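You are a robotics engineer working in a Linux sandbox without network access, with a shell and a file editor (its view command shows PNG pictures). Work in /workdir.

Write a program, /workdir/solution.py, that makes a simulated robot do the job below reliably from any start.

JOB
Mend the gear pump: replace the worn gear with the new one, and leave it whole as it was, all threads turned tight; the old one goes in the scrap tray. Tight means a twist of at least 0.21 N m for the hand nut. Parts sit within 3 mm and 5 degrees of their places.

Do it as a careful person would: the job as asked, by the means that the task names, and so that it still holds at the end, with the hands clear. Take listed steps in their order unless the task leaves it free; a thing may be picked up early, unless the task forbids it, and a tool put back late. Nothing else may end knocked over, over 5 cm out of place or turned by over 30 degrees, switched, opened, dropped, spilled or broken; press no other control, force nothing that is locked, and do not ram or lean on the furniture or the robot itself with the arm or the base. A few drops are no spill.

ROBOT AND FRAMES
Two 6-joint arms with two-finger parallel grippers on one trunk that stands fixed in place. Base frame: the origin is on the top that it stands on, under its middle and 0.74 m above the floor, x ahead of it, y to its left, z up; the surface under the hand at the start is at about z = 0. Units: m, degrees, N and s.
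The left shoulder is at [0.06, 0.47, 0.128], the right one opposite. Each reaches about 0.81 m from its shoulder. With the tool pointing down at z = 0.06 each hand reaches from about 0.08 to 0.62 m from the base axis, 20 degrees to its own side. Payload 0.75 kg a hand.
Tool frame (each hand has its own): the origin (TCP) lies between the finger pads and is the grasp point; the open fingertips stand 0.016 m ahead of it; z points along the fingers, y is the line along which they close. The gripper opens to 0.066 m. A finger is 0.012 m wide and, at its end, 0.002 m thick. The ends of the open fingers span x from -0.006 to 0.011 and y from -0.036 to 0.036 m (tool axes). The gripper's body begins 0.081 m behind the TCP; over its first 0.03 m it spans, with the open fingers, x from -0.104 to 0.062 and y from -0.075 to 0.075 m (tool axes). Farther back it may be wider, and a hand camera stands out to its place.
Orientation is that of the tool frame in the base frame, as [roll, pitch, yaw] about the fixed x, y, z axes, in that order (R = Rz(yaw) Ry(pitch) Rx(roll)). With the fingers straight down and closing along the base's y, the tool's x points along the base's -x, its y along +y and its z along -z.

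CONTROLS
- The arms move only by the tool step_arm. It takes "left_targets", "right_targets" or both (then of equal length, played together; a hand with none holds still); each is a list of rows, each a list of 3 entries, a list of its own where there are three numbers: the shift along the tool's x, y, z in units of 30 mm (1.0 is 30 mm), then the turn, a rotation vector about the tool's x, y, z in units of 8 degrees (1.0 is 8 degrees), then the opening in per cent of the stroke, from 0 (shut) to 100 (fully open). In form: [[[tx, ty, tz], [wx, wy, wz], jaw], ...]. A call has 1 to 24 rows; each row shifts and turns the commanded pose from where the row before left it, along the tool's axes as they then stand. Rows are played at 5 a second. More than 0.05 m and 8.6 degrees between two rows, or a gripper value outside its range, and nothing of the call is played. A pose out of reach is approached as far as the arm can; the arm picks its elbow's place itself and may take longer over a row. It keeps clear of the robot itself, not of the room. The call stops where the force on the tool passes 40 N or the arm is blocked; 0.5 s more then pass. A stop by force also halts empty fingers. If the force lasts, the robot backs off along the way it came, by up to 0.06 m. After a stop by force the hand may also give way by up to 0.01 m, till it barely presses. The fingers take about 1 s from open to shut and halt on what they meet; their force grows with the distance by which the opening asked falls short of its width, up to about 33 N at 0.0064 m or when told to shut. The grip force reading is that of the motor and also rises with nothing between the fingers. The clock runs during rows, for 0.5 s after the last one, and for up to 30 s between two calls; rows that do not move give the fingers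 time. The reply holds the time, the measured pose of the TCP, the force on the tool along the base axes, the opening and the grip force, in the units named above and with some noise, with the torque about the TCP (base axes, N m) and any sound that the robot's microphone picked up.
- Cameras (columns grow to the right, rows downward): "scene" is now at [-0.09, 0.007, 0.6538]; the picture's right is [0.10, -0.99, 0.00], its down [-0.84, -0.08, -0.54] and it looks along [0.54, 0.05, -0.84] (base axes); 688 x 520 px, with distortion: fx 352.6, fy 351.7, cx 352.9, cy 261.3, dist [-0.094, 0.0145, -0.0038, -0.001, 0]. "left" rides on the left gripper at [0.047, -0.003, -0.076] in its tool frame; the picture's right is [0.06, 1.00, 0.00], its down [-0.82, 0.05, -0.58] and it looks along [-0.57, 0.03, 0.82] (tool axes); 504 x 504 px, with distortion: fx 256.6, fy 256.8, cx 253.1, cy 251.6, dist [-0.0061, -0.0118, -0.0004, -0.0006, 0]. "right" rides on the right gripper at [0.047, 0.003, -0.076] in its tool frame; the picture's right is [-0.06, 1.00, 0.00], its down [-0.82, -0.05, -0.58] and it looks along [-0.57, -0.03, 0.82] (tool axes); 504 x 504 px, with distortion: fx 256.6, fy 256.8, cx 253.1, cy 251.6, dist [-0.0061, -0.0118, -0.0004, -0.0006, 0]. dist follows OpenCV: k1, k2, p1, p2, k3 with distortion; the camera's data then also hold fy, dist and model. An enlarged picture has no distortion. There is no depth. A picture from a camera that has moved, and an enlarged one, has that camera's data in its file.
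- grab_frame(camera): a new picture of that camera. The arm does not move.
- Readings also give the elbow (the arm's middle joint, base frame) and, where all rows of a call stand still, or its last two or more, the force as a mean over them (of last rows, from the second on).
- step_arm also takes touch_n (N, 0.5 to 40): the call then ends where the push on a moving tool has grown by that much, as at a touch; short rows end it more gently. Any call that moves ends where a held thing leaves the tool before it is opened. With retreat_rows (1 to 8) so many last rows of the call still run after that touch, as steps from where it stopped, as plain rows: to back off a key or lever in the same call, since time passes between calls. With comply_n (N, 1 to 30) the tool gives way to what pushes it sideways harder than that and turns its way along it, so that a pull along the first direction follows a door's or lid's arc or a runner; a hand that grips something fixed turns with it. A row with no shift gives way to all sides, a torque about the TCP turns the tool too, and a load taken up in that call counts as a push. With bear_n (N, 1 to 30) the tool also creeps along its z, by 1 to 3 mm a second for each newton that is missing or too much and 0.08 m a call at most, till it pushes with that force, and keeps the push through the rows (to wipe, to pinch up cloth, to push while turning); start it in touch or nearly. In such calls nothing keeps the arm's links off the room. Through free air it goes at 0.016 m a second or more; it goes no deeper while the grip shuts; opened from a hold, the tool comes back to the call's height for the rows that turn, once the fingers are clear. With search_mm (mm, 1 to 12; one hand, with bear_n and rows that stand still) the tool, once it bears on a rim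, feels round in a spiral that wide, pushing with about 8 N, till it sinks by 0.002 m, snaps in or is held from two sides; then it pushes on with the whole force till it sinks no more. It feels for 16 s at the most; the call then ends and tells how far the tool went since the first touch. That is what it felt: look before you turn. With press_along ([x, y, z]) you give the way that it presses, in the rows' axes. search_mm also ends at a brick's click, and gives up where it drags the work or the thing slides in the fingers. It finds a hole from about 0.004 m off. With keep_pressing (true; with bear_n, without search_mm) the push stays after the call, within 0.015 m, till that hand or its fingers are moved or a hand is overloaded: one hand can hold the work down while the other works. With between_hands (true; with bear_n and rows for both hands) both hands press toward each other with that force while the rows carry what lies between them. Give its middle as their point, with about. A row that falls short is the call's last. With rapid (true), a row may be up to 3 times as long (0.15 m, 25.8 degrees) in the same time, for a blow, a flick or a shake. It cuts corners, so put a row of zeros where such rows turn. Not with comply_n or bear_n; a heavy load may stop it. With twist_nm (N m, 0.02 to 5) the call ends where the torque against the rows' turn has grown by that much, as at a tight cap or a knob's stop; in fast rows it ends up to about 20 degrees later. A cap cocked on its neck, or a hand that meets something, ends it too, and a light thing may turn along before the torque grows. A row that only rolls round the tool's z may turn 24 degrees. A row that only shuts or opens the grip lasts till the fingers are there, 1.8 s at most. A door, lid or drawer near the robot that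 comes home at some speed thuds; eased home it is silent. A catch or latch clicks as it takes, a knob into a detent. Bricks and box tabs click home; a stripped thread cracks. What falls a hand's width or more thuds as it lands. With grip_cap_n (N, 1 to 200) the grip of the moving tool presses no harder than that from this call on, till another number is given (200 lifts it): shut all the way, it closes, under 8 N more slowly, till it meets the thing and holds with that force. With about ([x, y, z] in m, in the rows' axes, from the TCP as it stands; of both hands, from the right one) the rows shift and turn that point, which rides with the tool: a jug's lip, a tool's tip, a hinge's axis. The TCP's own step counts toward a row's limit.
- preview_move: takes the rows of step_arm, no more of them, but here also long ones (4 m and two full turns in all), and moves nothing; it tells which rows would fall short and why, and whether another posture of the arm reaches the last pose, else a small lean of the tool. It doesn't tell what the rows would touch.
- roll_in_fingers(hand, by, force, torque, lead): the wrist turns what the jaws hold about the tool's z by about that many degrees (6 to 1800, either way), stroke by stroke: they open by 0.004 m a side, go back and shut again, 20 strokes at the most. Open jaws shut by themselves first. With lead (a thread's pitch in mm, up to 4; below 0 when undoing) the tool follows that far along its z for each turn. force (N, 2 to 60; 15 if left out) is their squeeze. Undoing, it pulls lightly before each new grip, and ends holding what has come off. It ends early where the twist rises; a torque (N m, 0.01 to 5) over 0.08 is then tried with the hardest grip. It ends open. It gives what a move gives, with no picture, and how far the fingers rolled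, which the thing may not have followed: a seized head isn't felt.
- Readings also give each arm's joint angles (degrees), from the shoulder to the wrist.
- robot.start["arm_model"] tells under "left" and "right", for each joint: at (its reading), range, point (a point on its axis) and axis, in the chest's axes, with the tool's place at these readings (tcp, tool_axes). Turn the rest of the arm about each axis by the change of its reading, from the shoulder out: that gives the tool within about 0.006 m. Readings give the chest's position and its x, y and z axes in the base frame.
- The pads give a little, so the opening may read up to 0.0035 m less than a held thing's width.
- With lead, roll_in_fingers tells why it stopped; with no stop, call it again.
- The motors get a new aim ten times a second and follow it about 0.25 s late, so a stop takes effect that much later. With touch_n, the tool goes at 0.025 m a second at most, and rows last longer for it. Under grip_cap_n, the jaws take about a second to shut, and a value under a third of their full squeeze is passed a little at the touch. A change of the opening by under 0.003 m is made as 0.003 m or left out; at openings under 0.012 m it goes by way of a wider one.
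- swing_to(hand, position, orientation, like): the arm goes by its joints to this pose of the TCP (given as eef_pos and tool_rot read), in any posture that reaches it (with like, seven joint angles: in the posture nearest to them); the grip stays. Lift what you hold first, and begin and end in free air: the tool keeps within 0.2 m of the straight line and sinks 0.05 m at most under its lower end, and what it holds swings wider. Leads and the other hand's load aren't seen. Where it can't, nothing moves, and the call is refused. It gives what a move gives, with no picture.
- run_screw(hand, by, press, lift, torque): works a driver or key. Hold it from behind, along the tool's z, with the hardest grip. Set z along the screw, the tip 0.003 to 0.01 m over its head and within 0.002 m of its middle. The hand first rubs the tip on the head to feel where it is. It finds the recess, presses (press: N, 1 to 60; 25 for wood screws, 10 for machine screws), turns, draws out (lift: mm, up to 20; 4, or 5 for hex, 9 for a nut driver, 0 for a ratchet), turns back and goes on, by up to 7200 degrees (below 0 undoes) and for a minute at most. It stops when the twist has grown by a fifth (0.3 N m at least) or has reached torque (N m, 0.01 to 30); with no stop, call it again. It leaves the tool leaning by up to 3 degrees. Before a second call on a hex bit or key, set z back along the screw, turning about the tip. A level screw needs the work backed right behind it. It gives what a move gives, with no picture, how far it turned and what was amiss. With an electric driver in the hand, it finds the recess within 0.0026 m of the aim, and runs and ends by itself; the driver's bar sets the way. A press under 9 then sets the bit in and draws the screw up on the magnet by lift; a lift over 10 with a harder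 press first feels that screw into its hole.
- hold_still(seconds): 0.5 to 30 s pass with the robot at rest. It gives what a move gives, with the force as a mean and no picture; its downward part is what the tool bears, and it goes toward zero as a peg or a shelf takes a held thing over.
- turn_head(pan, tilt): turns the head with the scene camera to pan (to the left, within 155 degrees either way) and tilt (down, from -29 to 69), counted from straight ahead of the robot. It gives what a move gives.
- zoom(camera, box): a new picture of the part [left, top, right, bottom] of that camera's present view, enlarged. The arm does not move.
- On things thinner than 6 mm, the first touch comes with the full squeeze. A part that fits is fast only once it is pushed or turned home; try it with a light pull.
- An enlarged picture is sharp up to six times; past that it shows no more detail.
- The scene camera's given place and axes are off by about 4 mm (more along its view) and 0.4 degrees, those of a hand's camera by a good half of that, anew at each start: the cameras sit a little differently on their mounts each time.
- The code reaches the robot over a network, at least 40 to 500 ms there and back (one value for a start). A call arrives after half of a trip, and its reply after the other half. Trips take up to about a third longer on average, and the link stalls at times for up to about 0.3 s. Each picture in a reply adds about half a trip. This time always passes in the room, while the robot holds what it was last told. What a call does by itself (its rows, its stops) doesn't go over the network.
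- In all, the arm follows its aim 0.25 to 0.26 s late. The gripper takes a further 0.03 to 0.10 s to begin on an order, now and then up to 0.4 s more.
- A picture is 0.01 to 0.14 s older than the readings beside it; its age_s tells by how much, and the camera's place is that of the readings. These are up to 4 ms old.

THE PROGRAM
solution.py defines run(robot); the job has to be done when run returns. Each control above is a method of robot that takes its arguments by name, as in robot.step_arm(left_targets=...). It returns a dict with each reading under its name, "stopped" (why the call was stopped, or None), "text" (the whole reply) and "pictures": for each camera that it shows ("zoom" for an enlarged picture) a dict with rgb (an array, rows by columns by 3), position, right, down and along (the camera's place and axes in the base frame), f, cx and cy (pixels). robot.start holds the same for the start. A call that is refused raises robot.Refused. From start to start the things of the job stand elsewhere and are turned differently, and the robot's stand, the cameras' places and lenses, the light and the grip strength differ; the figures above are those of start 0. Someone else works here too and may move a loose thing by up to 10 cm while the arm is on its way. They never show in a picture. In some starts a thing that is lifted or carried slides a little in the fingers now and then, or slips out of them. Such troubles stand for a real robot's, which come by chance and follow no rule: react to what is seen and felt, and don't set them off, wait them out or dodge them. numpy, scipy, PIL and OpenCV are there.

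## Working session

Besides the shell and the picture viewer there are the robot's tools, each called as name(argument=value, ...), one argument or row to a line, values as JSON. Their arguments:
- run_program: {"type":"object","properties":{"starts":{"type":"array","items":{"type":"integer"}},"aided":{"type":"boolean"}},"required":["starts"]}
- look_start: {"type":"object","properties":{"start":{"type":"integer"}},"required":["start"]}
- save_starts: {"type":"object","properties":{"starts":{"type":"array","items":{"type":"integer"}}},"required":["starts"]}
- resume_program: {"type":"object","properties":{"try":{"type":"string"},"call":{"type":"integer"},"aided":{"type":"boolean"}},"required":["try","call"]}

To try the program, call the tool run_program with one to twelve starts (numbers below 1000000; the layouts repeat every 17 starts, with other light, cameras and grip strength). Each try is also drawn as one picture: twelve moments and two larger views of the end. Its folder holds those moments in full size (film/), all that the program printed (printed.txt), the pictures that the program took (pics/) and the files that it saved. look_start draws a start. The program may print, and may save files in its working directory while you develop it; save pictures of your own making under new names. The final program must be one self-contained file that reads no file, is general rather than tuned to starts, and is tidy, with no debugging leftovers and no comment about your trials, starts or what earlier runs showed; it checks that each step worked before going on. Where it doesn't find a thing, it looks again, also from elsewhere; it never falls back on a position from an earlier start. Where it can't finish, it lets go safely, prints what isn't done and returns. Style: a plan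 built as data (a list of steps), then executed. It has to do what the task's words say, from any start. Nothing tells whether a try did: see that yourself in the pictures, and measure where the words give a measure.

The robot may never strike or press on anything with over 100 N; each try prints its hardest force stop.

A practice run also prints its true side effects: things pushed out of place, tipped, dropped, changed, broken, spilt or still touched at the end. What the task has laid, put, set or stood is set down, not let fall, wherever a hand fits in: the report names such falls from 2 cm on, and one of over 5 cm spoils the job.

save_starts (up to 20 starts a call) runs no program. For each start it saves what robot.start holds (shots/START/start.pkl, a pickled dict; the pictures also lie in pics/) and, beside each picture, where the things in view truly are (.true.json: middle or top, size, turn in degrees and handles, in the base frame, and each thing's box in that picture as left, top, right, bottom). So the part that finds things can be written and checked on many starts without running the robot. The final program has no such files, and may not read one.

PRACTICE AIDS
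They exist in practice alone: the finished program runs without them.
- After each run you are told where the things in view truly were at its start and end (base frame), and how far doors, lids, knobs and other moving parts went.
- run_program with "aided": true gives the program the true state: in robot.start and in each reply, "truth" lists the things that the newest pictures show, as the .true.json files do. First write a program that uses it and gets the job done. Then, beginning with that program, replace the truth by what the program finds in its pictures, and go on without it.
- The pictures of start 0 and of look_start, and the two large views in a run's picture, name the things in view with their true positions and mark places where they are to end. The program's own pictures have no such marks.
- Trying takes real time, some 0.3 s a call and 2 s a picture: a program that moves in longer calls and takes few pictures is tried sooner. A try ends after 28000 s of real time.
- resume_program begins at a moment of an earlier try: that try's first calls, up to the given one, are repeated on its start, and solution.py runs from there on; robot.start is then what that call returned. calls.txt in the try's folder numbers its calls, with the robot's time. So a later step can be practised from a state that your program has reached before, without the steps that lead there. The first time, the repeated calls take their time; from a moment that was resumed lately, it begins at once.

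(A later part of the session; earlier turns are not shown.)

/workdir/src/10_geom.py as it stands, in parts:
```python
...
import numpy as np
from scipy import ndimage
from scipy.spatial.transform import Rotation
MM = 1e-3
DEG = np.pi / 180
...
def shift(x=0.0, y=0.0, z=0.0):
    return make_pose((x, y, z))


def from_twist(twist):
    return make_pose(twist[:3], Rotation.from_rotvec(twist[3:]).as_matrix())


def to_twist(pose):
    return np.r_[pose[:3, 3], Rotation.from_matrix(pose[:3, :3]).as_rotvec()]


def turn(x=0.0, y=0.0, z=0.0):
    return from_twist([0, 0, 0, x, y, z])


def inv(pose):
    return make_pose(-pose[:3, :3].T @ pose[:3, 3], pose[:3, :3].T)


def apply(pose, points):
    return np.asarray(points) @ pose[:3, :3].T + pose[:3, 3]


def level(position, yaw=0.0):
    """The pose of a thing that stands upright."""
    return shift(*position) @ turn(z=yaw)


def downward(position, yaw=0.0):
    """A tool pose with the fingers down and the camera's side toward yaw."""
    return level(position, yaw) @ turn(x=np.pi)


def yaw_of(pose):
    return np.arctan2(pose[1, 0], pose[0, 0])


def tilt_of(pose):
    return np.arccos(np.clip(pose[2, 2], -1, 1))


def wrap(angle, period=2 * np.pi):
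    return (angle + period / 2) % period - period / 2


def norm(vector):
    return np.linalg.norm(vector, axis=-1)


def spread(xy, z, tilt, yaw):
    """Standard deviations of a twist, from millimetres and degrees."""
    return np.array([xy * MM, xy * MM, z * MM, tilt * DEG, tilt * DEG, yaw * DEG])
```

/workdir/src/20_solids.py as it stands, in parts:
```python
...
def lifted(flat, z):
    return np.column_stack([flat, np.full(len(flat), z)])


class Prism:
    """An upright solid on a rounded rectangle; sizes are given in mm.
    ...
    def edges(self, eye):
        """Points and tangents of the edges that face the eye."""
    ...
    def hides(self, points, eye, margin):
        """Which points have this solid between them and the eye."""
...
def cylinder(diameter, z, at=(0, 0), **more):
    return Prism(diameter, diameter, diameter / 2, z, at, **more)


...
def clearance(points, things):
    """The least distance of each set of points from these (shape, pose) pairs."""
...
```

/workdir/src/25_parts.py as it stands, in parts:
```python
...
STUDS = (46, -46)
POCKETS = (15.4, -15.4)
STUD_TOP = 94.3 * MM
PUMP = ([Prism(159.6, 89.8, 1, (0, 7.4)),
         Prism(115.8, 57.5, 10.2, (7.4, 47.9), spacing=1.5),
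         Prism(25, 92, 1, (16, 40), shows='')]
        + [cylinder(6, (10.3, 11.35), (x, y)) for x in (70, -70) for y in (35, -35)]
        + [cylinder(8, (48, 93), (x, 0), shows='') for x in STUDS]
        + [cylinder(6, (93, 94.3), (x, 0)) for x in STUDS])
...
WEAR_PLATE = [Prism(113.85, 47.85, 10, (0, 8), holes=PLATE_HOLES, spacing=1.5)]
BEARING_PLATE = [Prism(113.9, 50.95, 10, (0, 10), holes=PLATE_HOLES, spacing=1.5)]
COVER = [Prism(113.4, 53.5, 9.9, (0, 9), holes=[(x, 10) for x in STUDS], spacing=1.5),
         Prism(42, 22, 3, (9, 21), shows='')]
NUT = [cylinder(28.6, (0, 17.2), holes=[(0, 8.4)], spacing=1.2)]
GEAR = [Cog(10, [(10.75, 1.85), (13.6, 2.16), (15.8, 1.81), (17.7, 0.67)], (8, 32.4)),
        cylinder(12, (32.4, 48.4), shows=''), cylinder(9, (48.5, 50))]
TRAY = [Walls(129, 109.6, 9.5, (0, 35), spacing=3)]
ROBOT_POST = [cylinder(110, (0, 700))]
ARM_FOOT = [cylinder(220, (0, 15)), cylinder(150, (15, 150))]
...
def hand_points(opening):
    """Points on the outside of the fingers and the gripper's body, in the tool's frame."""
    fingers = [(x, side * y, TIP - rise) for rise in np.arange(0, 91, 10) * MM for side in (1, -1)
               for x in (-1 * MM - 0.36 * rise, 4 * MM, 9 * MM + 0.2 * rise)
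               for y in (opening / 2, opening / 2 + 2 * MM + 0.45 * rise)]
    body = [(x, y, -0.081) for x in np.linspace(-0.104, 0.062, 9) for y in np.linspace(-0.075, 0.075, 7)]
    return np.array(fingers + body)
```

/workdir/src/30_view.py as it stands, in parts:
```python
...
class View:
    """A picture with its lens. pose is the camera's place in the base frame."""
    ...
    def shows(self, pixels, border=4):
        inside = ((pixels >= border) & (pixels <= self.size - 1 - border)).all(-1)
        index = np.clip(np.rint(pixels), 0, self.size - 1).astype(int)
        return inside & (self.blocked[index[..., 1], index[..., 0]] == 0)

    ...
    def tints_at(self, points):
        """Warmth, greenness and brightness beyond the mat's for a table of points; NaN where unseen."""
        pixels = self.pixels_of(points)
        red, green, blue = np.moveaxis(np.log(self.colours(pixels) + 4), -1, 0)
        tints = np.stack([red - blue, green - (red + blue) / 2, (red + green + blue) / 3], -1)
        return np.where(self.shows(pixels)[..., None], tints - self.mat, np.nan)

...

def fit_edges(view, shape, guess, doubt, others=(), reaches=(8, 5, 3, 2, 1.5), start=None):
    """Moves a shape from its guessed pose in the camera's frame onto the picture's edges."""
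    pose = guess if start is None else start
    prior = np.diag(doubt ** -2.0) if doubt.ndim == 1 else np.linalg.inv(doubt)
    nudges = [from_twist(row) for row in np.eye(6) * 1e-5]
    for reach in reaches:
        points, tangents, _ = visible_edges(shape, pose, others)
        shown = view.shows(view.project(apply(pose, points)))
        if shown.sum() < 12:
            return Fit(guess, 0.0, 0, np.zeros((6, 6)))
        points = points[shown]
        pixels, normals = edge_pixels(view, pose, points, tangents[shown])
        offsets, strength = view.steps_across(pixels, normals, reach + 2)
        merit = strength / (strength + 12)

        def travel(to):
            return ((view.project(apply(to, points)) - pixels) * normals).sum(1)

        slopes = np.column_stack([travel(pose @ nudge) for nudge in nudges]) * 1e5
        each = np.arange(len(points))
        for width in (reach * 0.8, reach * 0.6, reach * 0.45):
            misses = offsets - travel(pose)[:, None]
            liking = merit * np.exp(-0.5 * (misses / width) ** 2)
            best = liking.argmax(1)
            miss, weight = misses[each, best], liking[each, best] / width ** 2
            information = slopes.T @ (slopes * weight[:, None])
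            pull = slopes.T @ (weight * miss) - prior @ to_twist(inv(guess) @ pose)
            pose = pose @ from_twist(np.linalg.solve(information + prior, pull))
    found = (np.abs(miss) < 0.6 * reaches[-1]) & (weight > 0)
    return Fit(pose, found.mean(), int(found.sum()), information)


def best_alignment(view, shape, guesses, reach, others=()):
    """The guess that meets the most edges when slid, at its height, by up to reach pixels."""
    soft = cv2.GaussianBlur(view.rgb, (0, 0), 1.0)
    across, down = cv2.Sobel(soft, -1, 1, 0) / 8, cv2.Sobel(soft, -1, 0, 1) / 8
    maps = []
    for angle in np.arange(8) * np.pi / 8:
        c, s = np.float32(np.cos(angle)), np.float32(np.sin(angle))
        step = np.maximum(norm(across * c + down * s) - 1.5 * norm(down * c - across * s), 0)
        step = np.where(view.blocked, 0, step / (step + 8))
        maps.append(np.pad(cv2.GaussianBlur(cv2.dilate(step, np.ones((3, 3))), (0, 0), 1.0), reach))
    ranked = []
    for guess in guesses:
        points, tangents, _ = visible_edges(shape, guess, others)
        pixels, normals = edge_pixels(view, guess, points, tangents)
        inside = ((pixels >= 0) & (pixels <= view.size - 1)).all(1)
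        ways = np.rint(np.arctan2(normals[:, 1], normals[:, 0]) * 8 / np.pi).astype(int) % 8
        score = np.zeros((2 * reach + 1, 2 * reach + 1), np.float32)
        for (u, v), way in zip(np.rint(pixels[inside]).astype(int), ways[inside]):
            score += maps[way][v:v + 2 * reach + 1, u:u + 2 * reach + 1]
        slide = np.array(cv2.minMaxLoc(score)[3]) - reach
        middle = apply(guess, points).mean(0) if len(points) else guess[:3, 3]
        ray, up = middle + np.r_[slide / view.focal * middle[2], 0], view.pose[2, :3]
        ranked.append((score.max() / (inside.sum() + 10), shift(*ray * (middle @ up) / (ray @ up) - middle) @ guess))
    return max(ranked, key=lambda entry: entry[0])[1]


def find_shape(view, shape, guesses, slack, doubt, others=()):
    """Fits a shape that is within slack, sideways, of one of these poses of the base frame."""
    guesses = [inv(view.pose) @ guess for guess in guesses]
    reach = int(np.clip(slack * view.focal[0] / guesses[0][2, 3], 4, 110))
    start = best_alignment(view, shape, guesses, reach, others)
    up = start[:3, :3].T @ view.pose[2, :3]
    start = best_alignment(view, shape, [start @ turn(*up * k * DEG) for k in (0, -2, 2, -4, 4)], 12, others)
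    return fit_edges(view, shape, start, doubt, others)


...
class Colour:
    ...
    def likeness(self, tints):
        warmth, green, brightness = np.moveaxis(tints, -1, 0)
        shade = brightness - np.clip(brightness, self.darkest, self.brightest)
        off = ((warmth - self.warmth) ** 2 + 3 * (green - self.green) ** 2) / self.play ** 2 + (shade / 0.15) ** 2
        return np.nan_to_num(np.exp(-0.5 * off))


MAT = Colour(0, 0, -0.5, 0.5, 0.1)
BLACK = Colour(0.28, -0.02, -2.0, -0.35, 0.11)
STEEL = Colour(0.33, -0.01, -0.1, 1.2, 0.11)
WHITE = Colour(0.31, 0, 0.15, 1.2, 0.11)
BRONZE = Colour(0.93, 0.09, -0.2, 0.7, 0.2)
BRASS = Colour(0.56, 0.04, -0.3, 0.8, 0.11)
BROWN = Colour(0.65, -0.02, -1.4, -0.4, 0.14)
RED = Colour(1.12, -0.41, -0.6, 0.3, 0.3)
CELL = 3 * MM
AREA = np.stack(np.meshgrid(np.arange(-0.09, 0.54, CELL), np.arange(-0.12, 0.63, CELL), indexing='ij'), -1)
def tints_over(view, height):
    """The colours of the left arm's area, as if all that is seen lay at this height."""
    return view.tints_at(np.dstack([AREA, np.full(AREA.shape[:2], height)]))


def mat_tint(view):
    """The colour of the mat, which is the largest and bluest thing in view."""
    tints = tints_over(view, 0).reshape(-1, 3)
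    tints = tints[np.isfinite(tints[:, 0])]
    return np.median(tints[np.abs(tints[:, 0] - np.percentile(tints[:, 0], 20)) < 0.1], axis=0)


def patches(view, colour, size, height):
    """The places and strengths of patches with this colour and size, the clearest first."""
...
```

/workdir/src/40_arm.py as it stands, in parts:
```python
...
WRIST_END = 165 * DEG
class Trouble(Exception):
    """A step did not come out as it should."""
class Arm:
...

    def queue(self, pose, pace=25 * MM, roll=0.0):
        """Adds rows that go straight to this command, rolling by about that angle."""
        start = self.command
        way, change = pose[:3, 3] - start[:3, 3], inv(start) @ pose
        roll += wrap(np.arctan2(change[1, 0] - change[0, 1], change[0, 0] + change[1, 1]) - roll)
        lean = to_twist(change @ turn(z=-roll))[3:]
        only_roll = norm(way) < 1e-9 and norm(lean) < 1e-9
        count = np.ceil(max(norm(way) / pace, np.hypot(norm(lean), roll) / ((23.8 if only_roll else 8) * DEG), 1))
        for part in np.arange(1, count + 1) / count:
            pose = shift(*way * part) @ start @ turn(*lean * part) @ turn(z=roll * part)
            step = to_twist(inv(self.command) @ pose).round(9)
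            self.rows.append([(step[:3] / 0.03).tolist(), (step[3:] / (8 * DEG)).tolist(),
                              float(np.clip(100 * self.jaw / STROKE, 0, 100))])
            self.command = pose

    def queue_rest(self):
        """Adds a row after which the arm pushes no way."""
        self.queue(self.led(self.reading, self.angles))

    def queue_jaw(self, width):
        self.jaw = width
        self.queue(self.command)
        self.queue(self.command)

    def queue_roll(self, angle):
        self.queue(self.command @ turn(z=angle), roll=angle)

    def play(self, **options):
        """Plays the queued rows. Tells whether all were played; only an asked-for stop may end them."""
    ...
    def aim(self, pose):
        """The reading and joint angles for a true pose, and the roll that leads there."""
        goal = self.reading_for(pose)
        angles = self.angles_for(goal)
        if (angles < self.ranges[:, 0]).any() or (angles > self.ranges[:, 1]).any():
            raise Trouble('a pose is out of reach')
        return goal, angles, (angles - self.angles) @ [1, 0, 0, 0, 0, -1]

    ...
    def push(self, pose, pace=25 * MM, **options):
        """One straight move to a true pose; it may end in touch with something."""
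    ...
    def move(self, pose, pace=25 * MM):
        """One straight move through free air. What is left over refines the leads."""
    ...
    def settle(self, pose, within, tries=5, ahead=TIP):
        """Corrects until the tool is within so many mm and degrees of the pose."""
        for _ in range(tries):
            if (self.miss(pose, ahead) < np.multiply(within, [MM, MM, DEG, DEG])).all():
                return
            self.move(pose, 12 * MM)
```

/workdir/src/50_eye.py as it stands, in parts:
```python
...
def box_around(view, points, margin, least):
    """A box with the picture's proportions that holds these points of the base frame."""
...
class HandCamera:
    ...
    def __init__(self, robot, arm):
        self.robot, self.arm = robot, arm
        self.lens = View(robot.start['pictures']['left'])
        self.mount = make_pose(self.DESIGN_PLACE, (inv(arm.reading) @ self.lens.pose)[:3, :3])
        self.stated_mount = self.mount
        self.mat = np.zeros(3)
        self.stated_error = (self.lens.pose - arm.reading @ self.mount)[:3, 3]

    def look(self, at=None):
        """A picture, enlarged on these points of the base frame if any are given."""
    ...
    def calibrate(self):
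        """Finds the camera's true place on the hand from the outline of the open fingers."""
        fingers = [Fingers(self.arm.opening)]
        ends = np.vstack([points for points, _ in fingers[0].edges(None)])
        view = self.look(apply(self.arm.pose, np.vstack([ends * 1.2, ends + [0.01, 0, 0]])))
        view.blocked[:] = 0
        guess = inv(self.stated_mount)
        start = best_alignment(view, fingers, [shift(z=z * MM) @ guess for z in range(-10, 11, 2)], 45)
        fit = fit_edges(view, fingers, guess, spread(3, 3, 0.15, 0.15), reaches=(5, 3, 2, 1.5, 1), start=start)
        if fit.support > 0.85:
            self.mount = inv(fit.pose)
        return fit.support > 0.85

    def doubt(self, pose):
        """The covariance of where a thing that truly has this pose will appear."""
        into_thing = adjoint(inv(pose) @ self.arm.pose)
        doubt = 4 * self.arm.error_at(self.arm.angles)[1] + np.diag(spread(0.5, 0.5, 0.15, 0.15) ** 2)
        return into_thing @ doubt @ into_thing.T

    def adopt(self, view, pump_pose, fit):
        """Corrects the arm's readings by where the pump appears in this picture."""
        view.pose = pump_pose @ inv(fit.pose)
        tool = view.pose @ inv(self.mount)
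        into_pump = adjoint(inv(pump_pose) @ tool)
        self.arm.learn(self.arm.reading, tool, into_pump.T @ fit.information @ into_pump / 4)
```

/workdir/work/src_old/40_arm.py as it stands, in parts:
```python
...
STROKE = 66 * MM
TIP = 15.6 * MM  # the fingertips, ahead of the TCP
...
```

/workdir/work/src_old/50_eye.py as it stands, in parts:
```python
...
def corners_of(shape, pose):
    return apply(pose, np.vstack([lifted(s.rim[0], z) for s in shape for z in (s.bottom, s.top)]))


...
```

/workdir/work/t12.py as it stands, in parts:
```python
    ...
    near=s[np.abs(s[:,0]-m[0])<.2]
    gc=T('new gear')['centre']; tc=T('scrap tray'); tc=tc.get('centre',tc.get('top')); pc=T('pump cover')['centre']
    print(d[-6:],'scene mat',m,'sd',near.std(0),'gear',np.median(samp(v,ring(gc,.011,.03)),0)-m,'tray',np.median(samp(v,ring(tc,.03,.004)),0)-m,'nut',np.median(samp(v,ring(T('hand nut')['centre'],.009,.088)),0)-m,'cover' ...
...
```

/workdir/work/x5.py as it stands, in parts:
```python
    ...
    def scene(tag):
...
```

```bash
cd /workdir; python3 - <<'E'
s=open('src/30_view.py').read()
s=s.replace('''def fit_edges(view, shape, guess, doubt, others=(), reaches=(8, 5, 3, 2, 1.5), start=None):
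    """Moves a shape from its guessed pose in the camera's frame onto the picture's edges."""
    pose = guess if start is None else start
    prior = np.diag(doubt ** -2.0) if doubt.ndim == 1 else np.linalg.inv(doubt)
''','''def fit_edges(view, shape, guess, doubt, others=(), reaches=(8, 5, 3, 2, 1.5), start=None, glare=0.001):
    """Moves a shape from its guessed pose in the camera's frame onto the picture's edges.

    doubt is the guess's covariance; glare is by how many pixels all edges may seem to swell.
    """
    pose, swell = guess if start is None else start, 0.0
    prior = linalg.block_diag(np.linalg.inv(doubt), glare ** -2)
''')
s=s.replace('''        slopes = np.column_stack([travel(pose @ nudge) for nudge in nudges]) * 1e5
''','''        slopes = np.column_stack([travel(pose @ nudge) * 1e5 for nudge in nudges] + [np.ones(len(points))])
''')
s=s.replace("misses = offsets - travel(pose)[:, None]","misses = offsets - travel(pose)[:, None] - swell")
s=s.replace('''            pull = slopes.T @ (weight * miss) - prior @ to_twist(inv(guess) @ pose)
            pose = pose @ from_twist(np.linalg.solve(information + prior, pull))
''','''            pull = slopes.T @ (weight * miss) - prior @ np.r_[to_twist(inv(guess) @ pose), swell]
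            step = np.linalg.solve(information + prior, pull)
            pose, swell = pose @ from_twist(step[:6]), swell + step[6]
''')
s=s.replace("int(found.sum()), information)","int(found.sum()), information[:6, :6])")
s=s.replace('''"""The guess that meets the most edges when slid, at its height, by up to reach pixels."""''','''"""The guess that meets the most edges when slid at its height by up to reach pixels, and where to."""''')
s=s.replace('''        ranked.append((score.max() / (inside.sum() + 10), shift(*ray * (middle @ up) / (ray @ up) - middle) @ guess))
    return max(ranked, key=lambda entry: entry[0])[1]
''','''        slid = shift(*ray * (middle @ up) / (ray @ up) - middle) @ guess
        ranked.append((score.max() / (inside.sum() + 10), guess, slid))
    return max(ranked, key=lambda entry: entry[0])[1:]
''')
a=s.index('def find_shape'); b=s.index('# -----',a)
s=s[:a]+'''def find_shape(view, shape, guesses, slack, doubt, others=(), **options):
    """Fits a shape that is within slack, sideways, of one of these poses of the base frame."""
    guesses = [inv(view.pose) @ guess for guess in guesses]
    reach = int(np.clip(slack * view.focal[0] / guesses[0][2, 3], 4, 110))
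    guess, start = best_alignment(view, shape, guesses, reach, others)
    if reach > 20:
        up = start[:3, :3].T @ view.pose[2, :3]
        start = best_alignment(view, shape, [start @ turn(*up * k * DEG) for k in (0, -2, 2)], 12, others)[1]
    return fit_edges(view, shape, guess, doubt, others, start=start, **options)


'''+s[b:]
open('src/30_view.py','w').write(s)

s=open('src/10_geom.py').read()
s=s.replace("from scipy import ndimage","from scipy import linalg, ndimage")
s=s.replace('''    """Standard deviations of a twist, from millimetres and degrees."""
    return np.array([xy * MM, xy * MM, z * MM, tilt * DEG, tilt * DEG, yaw * DEG])''','''    """The covariance of a twist, from standard deviations in millimetres and degrees."""
    return np.diag([xy * MM, xy * MM, z * MM, tilt * DEG, tilt * DEG, yaw * DEG]) ** 2''')
open('src/10_geom.py','w').write(s)

s=open('src/50_eye.py').read()
s=s.replace("range(-10, 11, 2)], 45)","range(-10, 11, 2)], 45)[1]").replace("np.diag(spread(0.5, 0.5, 0.15, 0.15) ** 2)","spread(0.5, 0.5, 0.15, 0.15)")
open('src/50_eye.py','w').write(s)
E
cat > src/55_things.py <<'E'


# ----------------------------------------------------------------------------
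# The loose things
# ----------------------------------------------------------------------------

PITCH = 1.25 * MM
THREAD = 8 * MM  # how far a nut rises until it is off its thread
TRAY_FLOOR = 4 * MM


@dataclass(eq=False)
class Thing:
    shape: list
    colour: Colour
    size: float                # of its patch of colour
    period: float              # the turn after which it looks the same; 0 if it is round
    hold: tuple                # how far behind its middle the TCP goes, and how high the fingertips
    width: float = 0.0         # between the fingers
    weight: float = 0.0
    entry: float = 0.0         # how far over its home it first meets the pump
    home: np.ndarray = None    # in the pump's frame
    pose: np.ndarray = None    # as last known, in the base frame

    @property
    def height(self):
        return max(solid.top for solid in self.shape)

    @property
    def is_plate(self):
        return self.period == np.pi and self.home is not None

    @property
    def jaw(self):
        """The opening with which to reach round it."""
        return STROKE if self.is_plate else self.width + (14 if self.period else 7) * MM

    def grasp(self, yaw=0.0):
        """The tool's pose in this thing's frame."""
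        return downward((0, 0, self.hold[1] + TIP), yaw) @ shift(x=-self.hold[0])

    def turned(self, pose):
        """This pose at all turns that look different."""
        return [pose @ turn(z=yaw) for yaw in np.arange(0, self.period or DEG, 4.5 * DEG)]


def loose_things():
    def nut(x):
        return Thing(NUT, BLACK, 0.029, 0, (0, 9 * MM), 28.4 * MM, 0.4, STUD_TOP - 0.075, shift(x * MM, 0, 0.075))

    def plate(shape, colour, width, weight, z):
        return Thing(shape, colour, 0.06, np.pi, (3.5 * MM, 2 * MM), width * MM, weight, STUD_TOP - z, shift(z=z))

    def gear(colour):
        return Thing(GEAR, colour, 0.036, 36 * DEG, (3.5 * MM, 35.5 * MM), 12 * MM, 1.2, 25 * MM)

    return {'left nut': nut(STUDS[0]), 'right nut': nut(STUDS[1]),
            'cover': plate(COVER, STEEL, 53.8, 4.3, 0.066),
            'bearing plate': plate(BEARING_PLATE, BRONZE, 50.8, 4.5, 0.056),
            'wear plate': plate(WEAR_PLATE, WHITE, 47.9, 0.6, 0.048),
            'drive gear': gear(STEEL), 'worn gear': gear(BROWN), 'new gear': gear(BRASS),
            'tray': Thing(TRAY, RED, 0.11, np.pi, (0, 40 * MM), 12 * MM)}
E
cat > src/60_bench.py <<'E'


# ----------------------------------------------------------------------------
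# The bench: what is known of the things, and the ways to look for them
# ----------------------------------------------------------------------------

EASY_YAW = 75 * DEG  # here the gripper's long back points away from what stands behind the work


class Bench:
    def __init__(self, robot, arm):
        self.robot, self.arm = robot, arm
        self.eye = HandCamera(robot, arm)
        self.scene = View(robot.start['pictures']['scene'])
        self.things = loose_things()
        self.pump = None
        self.held = None
        self.grip = None  # the held thing's pose in the tool's frame

    def solids(self, but=None):
        """The shape and pose of all that is known."""
        if self.held:
            self.held.pose = self.arm.pose @ self.grip
        return [(thing.shape, thing.pose) for thing in self.things.values()
                if thing is not but and thing.pose is not None] + [(PUMP, self.pump)] * (but is not PUMP)

    def hiding(self, view, but):
        return [(shape, inv(view.pose) @ pose) for shape, pose in self.solids(but)]

    def room_for(self, tool, jaw, but):
        """How far the hand stays from all that is known."""
        robot = [(ROBOT_POST, np.eye(4)), (ARM_FOOT, shift(*self.arm.pivots[0, :2]))]
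        return clearance(apply(tool, hand_points(jaw)), self.solids(but) + robot)

    def in_pump(self, thing):
        """Whether the thing is on its studs or in its pocket, or right over them."""
        return (thing.home is not None and thing.pose is not None
                and norm((self.pump @ thing.home - thing.pose)[:2, 3]) < 6 * MM)

    def raised(self, thing):
        return (thing.pose - self.pump @ thing.home)[2, 3]

    def travel(self, tool):
        """Takes the tool there, high enough for what it holds to pass over the pump."""
        lowest = apply(self.arm.pose, [0, 0, TIP])[2]
        if self.held:
            lowest = min(lowest, corners_of(self.held.shape, self.arm.pose @ self.grip)[:, 2].min())
        near = norm((tool - self.arm.pose)[:2, 3]) < 12 * MM and abs(self.arm.aim(tool)[2]) < 20 * DEG
        self.arm.travel(tool, 0 if near else STUD_TOP + 18 * MM + self.arm.pose[2, 3] - lowest)

    def best_grasp(self, thing, pose):
        """The tool's pose on a thing that lies so, by room for the hand and ease for the wrist."""
        def cost(tool):
            room = min(self.room_for(tool, thing.jaw, thing), 6 * MM) / MM
            return (wrap(yaw_of(tool) - EASY_YAW) / (60 * DEG)) ** 2 - room

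        yaws = np.arange(0, 360, 180 if thing.is_plate else 15) * DEG
        for tool in sorted((pose @ thing.grasp(yaw) for yaw in yaws), key=cost):
            if self.arm.reaches(tool):
                return tool
        raise Trouble('a thing is out of reach')

    # Pictures of the whole area

    def face_the_work(self):
        way = np.r_[AREA.mean((0, 1)), 0] - self.scene.pose[:3, 3]
        self.robot.turn_head(pan=np.arctan2(way[1], way[0]) / DEG, tilt=np.arctan2(-way[2], norm(way[:2])) / DEG)
        self.scene = View(self.robot.grab_frame(camera='scene')['pictures']['scene'])
        self.scene.mat = mat_tint(self.scene)

    def overview(self):
        box = box_around(self.scene, lifted(AREA[15:-25:20, 30:-20:20].reshape(-1, 2), 0), 0, 0.2)
        return View(self.robot.zoom(camera='scene', box=box)['pictures']['zoom'], self.scene.mat)

    def lookouts(self, near):
        """Pictures of the area from one place after another."""
        yield self.overview()
        for aside in [(0, 0), (0.07, 0.1), (0.07, -0.1), (-0.1, -0.1), (0, 0.18)]:
            tool = downward((*near + aside, 0.22), np.pi / 2)
            if self.arm.reaches(tool) and tool[0, 3] < AREA[..., 0].max() - 0.2:
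                self.travel(tool)
                view = self.eye.look()
                view.mat = mat_tint(view)
                yield view
                yield self.overview()

    def free_spot(self, thing):
        """A pose on the bare mat, on the near side of the pump, with room for the fingers."""
        bare = ndimage.median_filter(MAT.likeness(tints_over(self.overview(), 0)), 3) > 0.25
        room = ndimage.distance_transform_edt(np.pad(bare, 1))[1:-1, 1:-1] * CELL
        places = AREA[::3, ::3].reshape(-1, 2)
        places = places[(places[:, 0] < self.pump[0, 3]) & (norm(places - self.arm.pivots[0, :2]) > 0.19)]
        rim = corners_of(thing.shape[:1], np.eye(4))[::5]
        hand = apply(thing.grasp(), hand_points(thing.jaw + 10 * MM))
        outline = np.vstack([rim, rim * [1, 0, 1], hand[hand[:, 2] < 0.04]])
        options = []
        for yaw in np.array([90, 60, 120, 30] if thing.is_plate else [90]) * DEG:
            cells = (places[:, None] + apply(turn(z=yaw), outline)[:, :2] - AREA[0, 0]) / CELL
            least = ndimage.map_coordinates(room, np.moveaxis(cells, -1, 0), order=0).min(1)
            cost = norm(places - self.pump[:2, 3]) - 8 * np.minimum(least, 18 * MM) + 0.01 * abs(yaw - np.pi / 2)
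            options += [(cost[n], *places[n], yaw) for n in np.flatnonzero(least > 6 * MM)]
        for _, x, y, yaw in sorted(options)[:400]:
            tool = level((x, y, 0), yaw) @ thing.grasp()
            room = clearance(apply(level((x, y, 0), yaw), outline), self.solids(thing))
            if min(room, self.room_for(tool, thing.jaw, thing)) > 12 * MM and self.arm.reaches(tool):
                return level((x, y, 0), yaw + wrap(yaw_of(thing.pose) - yaw_of(self.arm.pose), thing.period or DEG))
        raise Trouble('there is no free place on the mat')

    # The pump

    def whole_pump(self):
        stack = [Prism(113.5, 53.5, 10, (66, 75)), Prism(113.5, 48, 10, (48, 66), shows=''),
                 Prism(42, 22, 3, (75, 87), shows='')]
        return PUMP + stack + [cylinder(28.6, (75, 92.3), (x, 0)) for x in STUDS]

    def pump_in(self, view):
        """The closed pump's pose, going by its two nuts; None if this picture does not show it."""
        shape, fits = self.whole_pump(), []
        nuts = [place for place, _ in patches(view, BLACK, 0.029, 0.087)[:20]]
        for one, other in combinations(nuts, 2):
            way = (one - other) * np.sign(one[1] - other[1] or 1)
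            if abs(norm(way) - (STUDS[0] - STUDS[1]) * MM) < 9 * MM:
                guess = level((*(one + other) / 2, 0), np.arctan2(way[1], way[0]))
                fits.append(find_shape(view, shape, [guess @ turn(z=k * DEG) for k in (0, -3, 3)], 8 * MM,
                                       spread(8, 0.1, 0.3, 4), reaches=(3, 2, 1.5, 1.5)))
        best = max(fits, key=lambda fit: fit.support * (fit.count > 100), default=None)
        if best and best.support > 0.7 and best.count > 100:
            pose = view.pose @ best.pose
            return level((*pose[:2, 3], 0), yaw_of(pose))

    def first_bearings(self):
        """Looks at the closed pump from above. Tells whether it was there."""
        view = self.eye.look()
        self.eye.mat = mat_tint(view)
        guesses = [self.pump @ turn(z=k * DEG) for k in range(-9, 10, 3)]
        fit = find_shape(view, self.whole_pump(), guesses, 0.04, spread(20, 20, 5, 5),
                         reaches=(8, 8, 5, 5, 3, 2, 1.5))
        if fit.support > 0.8:
            self.eye.adopt(view, self.pump, fit)
        return fit.support > 0.8

    def take_bearings(self):
        """Corrects the arm's readings by a picture of the pump, if enough of it shows."""
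        view = self.eye.look(corners_of(PUMP, self.pump))
        fit = fit_edges(view, PUMP, inv(view.pose) @ self.pump, self.eye.doubt(self.pump), self.hiding(view, PUMP))
        if fit.support > 0.7 and fit.count > 12:
            self.eye.adopt(view, self.pump, fit)

    # Single things, through the hand's camera

    def shows_colour(self, view, thing, pose):
        face = thing.shape[0]
        tints = view.tints_at(apply(pose, lifted(face.rim[0] * 0.62, face.top))[None])[0]
        tints = tints[np.isfinite(tints[:, 0])]
        return len(tints) > 5 and np.percentile(thing.colour.likeness(tints), 70) > 0.3

    def recognise(self, thing, guesses, slack, doubt):
        """Looks for the thing within slack of these poses, and notes its pose if it is there."""
        around = np.vstack([corners_of(thing.shape, guess)[::4] for guess in guesses])
        view = self.eye.look(np.vstack([around + [x, y, 0] for x in (slack, -slack) for y in (slack, -slack)]))
        fit = find_shape(view, thing.shape, guesses, slack, doubt, self.hiding(view, thing), glare=0.7)
        found = fit.support > 0.72 and fit.count > 25 and self.shows_colour(view, thing, view.pose @ fit.pose)
        if found:
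            thing.pose = view.pose @ fit.pose
        return found

    def seen_in_pump(self, thing):
        """Measures how far a thing stands over its home; the hand is above it."""
        self.take_bearings()
        home = self.pump @ thing.home
        yaw = wrap(yaw_of(thing.pose) - yaw_of(home), 2 * np.pi if thing.period else DEG)
        for heights in ([max(self.raised(thing), 0)], np.arange(0, thing.entry + 3 * MM, 3 * MM)):
            guesses = [home @ level((0, 0, z), yaw) for z in heights]
            if thing.period and not thing.is_plate:
                guesses = [pose for guess in guesses for pose in thing.turned(guess)]
            if self.recognise(thing, guesses, 2 * MM, spread(0.5, 3, 1.5, 3)):
                return True
        return False

    def seen_near(self, thing, guesses, slack):
        doubt = spread(slack / MM, 2, 1, 5)
        return self.recognise(thing, guesses, slack, doubt)

    def hover_over(self, thing, pose):
        tool = self.best_grasp(thing, pose)
        if not self.held:
            self.arm.jaw = STROKE
        self.travel(shift(z=thing.height - thing.hold[1] + (0.1 if self.held else 0.05)) @ tool)

    def inspect(self, thing, place, yaw):
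        """Looks for a thing that rests on the mat at about this place."""
        pose = level((*place, 0), yaw)
        self.hover_over(thing, pose)
        return self.seen_near(thing, thing.turned(pose @ turn(z=-thing.period / 2)), 16 * MM)

    def unexplained(self, view, thing, near):
        """The places of patches in this picture that may be the thing, the likeliest first."""
        height = thing.shape[0].top * 0.8
        found = patches(view, thing.colour, thing.size, height)
        found.sort(key=lambda patch: -patch[1] / (1 + (norm(patch[0] - near) / 0.2) ** 2))
        places = np.array([place for place, _ in found]).reshape(-1, 2)
        taken = np.zeros(len(places), bool)
        for shape, pose in self.solids(thing):
            for solid in shape:
                taken |= solid.hides(apply(inv(pose), lifted(places, height)), (inv(pose) @ view.pose)[:3, 3], 0)
        return [place for place in places[~taken] if norm(place - near) < 0.32
                and self.arm.reaches(downward((*place, 0.06), EASY_YAW))]

    def locate(self, thing):
        """Ends with the hand over the thing and its pose freshly measured."""
        near, yaw = self.pump[:2, 3], yaw_of(self.pump)
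        if self.in_pump(thing):
            self.hover_over(thing, self.pump @ thing.home @ shift(z=min(self.raised(thing), thing.entry)))
            if self.seen_in_pump(thing):
                return
        elif thing.pose is not None:
            near, yaw = thing.pose[:2, 3], yaw_of(thing.pose)
            if self.inspect(thing, near, yaw):
                return
        thing.pose, tried = None, []
        for view in self.lookouts(near):
            for place in self.unexplained(view, thing, near)[:2]:
                if all(norm(place - earlier) > 10 * MM for earlier in tried):
                    tried.append(place)
                    if self.inspect(thing, place, yaw):
                        return
        raise Trouble('a part is nowhere to be seen')

    def check_grip(self):
        """Measures how the held thing sits in the fingers."""
        thing = self.held
        if abs(self.arm.opening - thing.width) > 4 * MM:
            raise Trouble('the fingers hold nothing')
        tool, pivot = self.arm.pose, shift(z=TIP - 4 * MM)
        slides = [tool @ pivot @ turn(y=pitch * DEG) @ shift(z=z * MM) @ inv(pivot) @ self.grip
                  for pitch in range(-28, 29, 7) for z in (-3, 0, 3, 6)]
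        if not (self.recognise(thing, [tool @ self.grip], 3 * MM, spread(1.5, 1, 2, 3))
                or self.recognise(thing, slides, 10 * MM, spread(6, 2, 4, 3))):
            raise Trouble('the held part is not where it should be')
        self.grip = inv(self.arm.pose) @ thing.pose
E
cat > src/70_fitter.py <<'E'


# ----------------------------------------------------------------------------
# The work. Each step goes on from whatever state it finds, so it can be tried again.
# ----------------------------------------------------------------------------

TIGHT = 0.45  # N m


class Fitter:
    def __init__(self, robot):
        self.arm = Arm(robot)
        self.bench = Bench(robot, self.arm)

    # Taking hold and letting go

    def reach_round(self, thing):
        """Brings the open fingers round a thing that has just been located."""
        arm, bench = self.arm, self.bench
        grasp = inv(thing.pose) @ bench.best_grasp(thing, thing.pose)
        arm.jaw = thing.jaw
        above = shift(z=thing.shape[0].top + 8 * MM - thing.hold[1] if thing.is_plate else 20 * MM)
        if abs(arm.aim(thing.pose @ grasp)[2]) > 30 * DEG:
            bench.travel(shift(z=30 * MM) @ above @ thing.pose @ grasp)
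        arm.move(above @ thing.pose @ grasp)
        if not (bench.seen_in_pump(thing) if bench.in_pump(thing) else bench.seen_near(thing, [thing.pose], 5 * MM)):
            raise Trouble('a part is no longer where it was')
        tool = thing.pose @ thing.grasp(wrap(yaw_of(arm.pose) - yaw_of(thing.pose), 2 * np.pi) * (not thing.is_plate)
                                        + thing.is_plate * yaw_of(grasp))
        if bench.in_pump(thing) or tilt_of(thing.pose) < 4 * DEG and not thing.is_plate:
            tool = downward(tool[:3, 3], yaw_of(tool))
        arm.settle(above @ tool, (1.5, 9, 2, 3), tries=2)
        arm.move(tool, 8 * MM)
        arm.settle(tool, (0.8, 1.1, 0.8, 1.5), tries=2)

    def close_on(self, thing):
        arm = self.arm
        grip = inv(arm.pose) @ thing.pose
        arm.queue_rest()
        arm.queue_jaw(0)
        arm.play()
        if abs(arm.opening - thing.width) > 3 * MM:
            raise Trouble('the fingers did not close on the part')
        self.bench.held, self.bench.grip = thing, grip

    def let_go(self, jaw):
        arm, bench = self.arm, self.bench
        bench.solids()
        bench.held, arm.load = None, 0.0
        arm.queue_rest()
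        arm.queue_jaw(jaw)
        arm.play()

    def take(self, thing):
        """Ends with the thing in the fingers, lifted clear."""
        arm, bench = self.arm, self.bench
        if bench.held is not thing:
            bench.locate(thing)
            self.reach_round(thing)
            self.close_on(thing)
        arm.load = thing.weight
        bench.solids()
        if bench.in_pump(thing):
            rise = thing.entry + 12 * MM - bench.raised(thing)
            axis = (bench.pump @ thing.home - thing.pose)[:2, 3].clip(-MM, MM) / 2
            arm.push(shift(*axis, max(rise, 0)) @ arm.pose, 5 * MM)
        else:
            arm.push(shift(z=20 * MM) @ arm.pose, 7 * MM)
        bench.check_grip()

    def lay_down(self, pose):
        """Sets the held thing down in this pose and rises over it."""
        arm, bench, thing = self.arm, self.bench, self.bench.held
        bench.travel(shift(z=22 * MM) @ pose @ inv(bench.grip))
        bench.check_grip()
        tool = pose @ inv(bench.grip)
        arm.move(shift(z=8 * MM) @ tool, 7 * MM)
        arm.push(shift(z=-6 * MM) @ tool, 2.5 * MM, touch_n=8)
        if abs(arm.opening - thing.width) < 4 * MM and (arm.pose - tool)[2, 3] > 6 * MM:
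            raise Trouble('something lies in the way')
        self.let_go(min(thing.jaw + 8 * MM, STROKE))
        arm.move(shift(z=thing.height - thing.hold[1] + 30 * MM) @ arm.pose, 15 * MM)
        if not bench.seen_near(thing, [thing.pose], 8 * MM):
            raise Trouble('a part did not stay where it was set down')

    def recover(self):
        """After a trouble: keeps a part that is still held, else opens the fingers and rises."""
        arm, bench, thing = self.arm, self.bench, self.bench.held
        arm.rows = []
        if thing and abs(arm.opening - thing.width) < 4 * MM:
            return
        self.let_go(thing.jaw if thing else max(arm.opening + 6 * MM, arm.jaw))
        arm.push(shift(z=max(0.13 - arm.pose[2, 3], 0)) @ arm.pose, 15 * MM)

    # Nuts

    def stroke(self, nut, way, torque=None, pace=None):
        """Turns a nut by the wrist's whole range, clockwise if way is 1. Tells whether it met the torque."""
        arm, bench = self.arm, self.bench
        arm.queue_rest()
        arm.queue_jaw(nut.jaw)
        arm.queue_roll(arm.angles[5] - way * WRIST_END)
        arm.play()
        home = bench.pump @ nut.home
        tool = downward((*home[:2, 3], nut.pose[2, 3] + nut.hold[1] + TIP), yaw_of(arm.pose))
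        arm.settle(tool, (1.2, 1.5, 1, 8), tries=2)
        before = arm.angles[5]
        angle = before + way * WRIST_END
        arm.queue_rest()
        arm.queue_jaw(0)
        if way > 0:
            arm.queue(shift(z=-2 * MM) @ arm.command)
        arm.queue_roll(angle, pace)
        played = arm.play(**({'twist_nm': torque} if torque else {}))
        if abs(arm.opening - nut.width) > 3 * MM:
            raise Trouble('the fingers did not close on the nut')
        height = bench.raised(nut) + (arm.angles[5] - before) / (2 * np.pi) * PITCH
        nut.pose = home @ shift(z=np.clip(height, 0, THREAD))
        return not played

    def unscrew(self, nut):
        arm, bench = self.arm, self.bench
        if bench.held is nut:
            return
        bench.locate(nut)
        if not bench.in_pump(nut):
            return
        self.reach_round(nut)
        needed = (THREAD - bench.raised(nut)) / PITCH * np.pi / WRIST_END
        for done in range(1, 12):
            self.stroke(nut, -1)
            if done > needed - 0.5:
                tool = arm.pose
                arm.push(shift(z=4.5 * MM) @ tool, 2 * MM)
                if (arm.pose - tool)[2, 3] > 2.2 * MM:
                    bench.held, bench.grip = nut, inv(tool) @ nut.pose
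                    return
        raise Trouble('the nut does not come off')

    def tighten(self, nut):
        arm, bench = self.arm, self.bench
        bench.locate(nut)
        if not bench.in_pump(nut):
            self.put_in(nut)
        self.reach_round(nut)
        for _ in range(10):
            slow = bench.raised(nut) < 2 * PITCH
            if self.stroke(nut, 1, TIGHT, 10 * DEG if slow else None):
                break
        else:
            raise Trouble('the nut does not get tight')
        self.let_go(nut.jaw)
        arm.move(shift(z=40 * MM) @ arm.pose, 15 * MM)
        if not bench.seen_in_pump(nut) or bench.raised(nut) > 1.5 * MM:
            raise Trouble('the nut is not down on the cover')

    # The other steps

    def find_pump(self, _):
        arm, bench = self.arm, self.bench
        bench.face_the_work()
        for view in bench.lookouts(AREA.mean((0, 1))):
            bench.pump = bench.pump_in(view)
            if bench.pump is not None:
                arm.jaw = STROKE
                arm.travel(bench.pump @ downward((0, 0, 0.16), np.pi / 2), 0.2)
                if bench.eye.calibrate() and bench.first_bearings():
                    for thing in bench.things.values():
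                        thing.pose = None if thing.home is None else bench.pump @ thing.home
                    return
        raise Trouble('the pump is nowhere to be seen')

    def set_aside(self, thing):
        bench = self.bench
        if bench.held is not thing and not bench.in_pump(thing):
            bench.locate(thing)
            if clearance(corners_of(thing.shape, thing.pose), [(PUMP, bench.pump)]) > 10 * MM:
                return
        self.take(thing)
        self.lay_down(bench.free_spot(thing))

    def tell_gears(self, worn):
        """Finds out in which pocket the worn gear is."""
        bench = self.bench
        drive, new = bench.things['drive gear'], bench.things['new gear']
        for yaw in (0, np.pi / 2):
            bench.travel(bench.pump @ downward((0, 0, 0.125), yaw))
            for pockets in (POCKETS, POCKETS[::-1]):
                for gear, x in zip((drive, worn, new), pockets + pockets[1:]):
                    gear.home = shift(x * MM, 0, 15.3 * MM)
                drive.pose, worn.pose = bench.pump @ drive.home, bench.pump @ worn.home
                if bench.seen_in_pump(worn) and bench.seen_in_pump(drive):
                    return
        raise Trouble('the gears cannot be told apart')

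    def scrap(self, gear):
        bench, tray = self.bench, self.bench.things['tray']
        self.take(gear)
        bench.locate(tray)
        tool = bench.best_grasp(tray, tray.pose)
        self.lay_down(level((*tray.pose[:2, 3], TRAY_FLOOR), yaw_of(tool) + yaw_of(gear.pose) - yaw_of(self.arm.pose)))

    def seat_for(self, thing):
        """The pose in the pump that suits the way the thing is held; a gear's meshes with the drive gear."""
        bench = self.bench
        seat, facing = bench.pump @ thing.home, yaw_of(bench.pump)
        if thing.shape is GEAR:
            drive = bench.things['drive gear']
            seat = seat @ turn(z=thing.period / 2 - yaw_of(inv(bench.pump) @ drive.pose))
            facing += np.pi * (thing.home[0, 3] > 0)
        if thing.shape is NUT:
            seat = seat @ shift(z=THREAD)
        off, period = wrap(facing - yaw_of(seat @ inv(bench.grip))), thing.period or DEG
        return seat @ turn(z=np.round(off / period) * period)

    def lower_to(self, pose):
        """Lowers the held thing to this pose. Tells whether it got there."""
        arm, bench, thing = self.arm, self.bench, self.bench.held
        arm.push(shift(z=-2 * MM) @ pose @ inv(bench.grip), 4 * MM, touch_n=14)
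        bench.check_grip()
        return (thing.pose - pose)[2, 3] < 2 * MM and tilt_of(thing.pose) < 4 * DEG

    def put_in(self, thing):
        arm, bench = self.arm, self.bench
        self.take(thing)
        home = bench.pump @ thing.home
        bench.travel(shift(z=STUD_TOP + 12 * MM - home[2, 3] - THREAD * (thing.shape is NUT))
                     @ self.seat_for(thing) @ inv(bench.grip))
        bench.check_grip()
        if thing.shape is not GEAR:
            bench.take_bearings()
        elif not bench.seen_in_pump(bench.things['drive gear']):
            raise Trouble('the drive gear is not to be seen')
        seat = self.seat_for(thing)
        mouth = shift(z=home[2, 3] + thing.entry - seat[2, 3]) @ seat
        arm.move(shift(z=7 * MM) @ mouth @ inv(bench.grip), 12 * MM)
        for aside in np.array([(0, 0), (0, 0), (0.8, 0), (-0.8, 0), (0, 0.8), (0, -0.8)]) * MM:
            arm.move(shift(*aside, 3 * MM) @ mouth @ inv(bench.grip), 4 * MM)
            bench.take_bearings()
            bench.check_grip()
            arm.settle(shift(*aside, 2.5 * MM) @ mouth @ inv(bench.grip), (0.45, 1.3, 0.6, 0.35),
                       ahead=TIP + thing.hold[1])
            if self.lower_to(shift(*aside, -5 * MM) @ mouth) and self.lower_to(seat):
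                break
            arm.push(shift(z=7 * MM) @ mouth @ inv(bench.grip), 5 * MM)
        else:
            raise Trouble('a part does not go in')
        self.let_go(thing.jaw)
        arm.move(shift(z=thing.height - thing.hold[1] + 25 * MM) @ arm.pose, 15 * MM)
        if not bench.seen_in_pump(thing) or (thing.pose - seat)[2, 3] > 1.5 * MM or tilt_of(thing.pose) > 2.5 * DEG:
            raise Trouble('a part is not down in its place')

    def withdraw(self, _):
        self.arm.jaw = STROKE
        self.bench.travel(self.bench.pump @ downward((0, 0, 0.25)))
E
cat > src/90_plan.py <<'E'


# ----------------------------------------------------------------------------
# The plan
# ----------------------------------------------------------------------------

PLAN = [
    ('find the pump', Fitter.find_pump, None),
    ('unscrew the left nut', Fitter.unscrew, 'left nut'),
    ('set the left nut aside', Fitter.set_aside, 'left nut'),
    ('unscrew the right nut', Fitter.unscrew, 'right nut'),
    ('set the right nut aside', Fitter.set_aside, 'right nut'),
    ('lift off the cover', Fitter.set_aside, 'cover'),
    ('lift off the bearing plate', Fitter.set_aside, 'bearing plate'),
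    ('lift off the wear plate', Fitter.set_aside, 'wear plate'),
    ('find the worn gear', Fitter.tell_gears, 'worn gear'),
    ('put the worn gear in the scrap tray', Fitter.scrap, 'worn gear'),
    ('put in the new gear', Fitter.put_in, 'new gear'),
    ('put back the wear plate', Fitter.put_in, 'wear plate'),
    ('put back the bearing plate', Fitter.put_in, 'bearing plate'),
    ('put back the cover', Fitter.put_in, 'cover'),
    ('put the left nut on its stud', Fitter.put_in, 'left nut'),
    ('tighten the left nut', Fitter.tighten, 'left nut'),
    ('put the right nut on its stud', Fitter.put_in, 'right nut'),
    ('tighten the right nut', Fitter.tighten, 'right nut'),
    ('take the hand away', Fitter.withdraw, None),
]
ATTEMPTS = 5


def carry_out(fitter, step, refusal):
    """Tries a step until it has worked. Tells whether it has."""
    words, action, name = step
    for attempt in range(ATTEMPTS):
        try:
            if attempt:
                fitter.recover()
            action(fitter, fitter.bench.things.get(name))
            return True
        except (Trouble, refusal) as trouble:
            print(f'{words}: {trouble}')
    return False


def run(robot):
    fitter = Fitter(robot)
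    for number, step in enumerate(PLAN):
        if not carry_out(fitter, step, robot.Refused):
            print('Not done:', '; '.join(words for words, _, _ in PLAN[number:]))
            return
    print('The pump is mended.')
E
python3 - <<'E'
s=open('src/40_arm.py').read()
s=s.replace('''    def queue(self, pose, pace=25 * MM, roll=0.0):''','''    def queue(self, pose, pace=25 * MM, roll=0.0, turn_pace=8 * DEG):''')
s=s.replace('''        only_roll = norm(way) < 1e-9 and norm(lean) < 1e-9
        count = np.ceil(max(norm(way) / pace, np.hypot(norm(lean), roll) / ((23.8 if only_roll else 8) * DEG), 1))
''','''        count = np.ceil(max(norm(way) / pace, np.hypot(norm(lean), roll) / turn_pace, 1))
''')
s=s.replace('''    def queue_roll(self, angle):
        self.queue(self.command @ turn(z=angle), roll=angle)''','''    def queue_roll(self, angle, pace=None):
        self.queue(self.command @ turn(z=angle), roll=angle, turn_pace=pace or 23.8 * DEG)''')
open('src/40_arm.py','w').write(s)
E
cat mk
```

```text
#!/bin/bash
# mk [experiment] : build solution.py
cd /workdir
if [ -z "$1" ]; then cat src/*.py > solution.py; else cat src/[0-8]*.py work/dev_head.py work/$1.py > solution.py; fi
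python3 -m py_compile solution.py && wc -l solution.py
```

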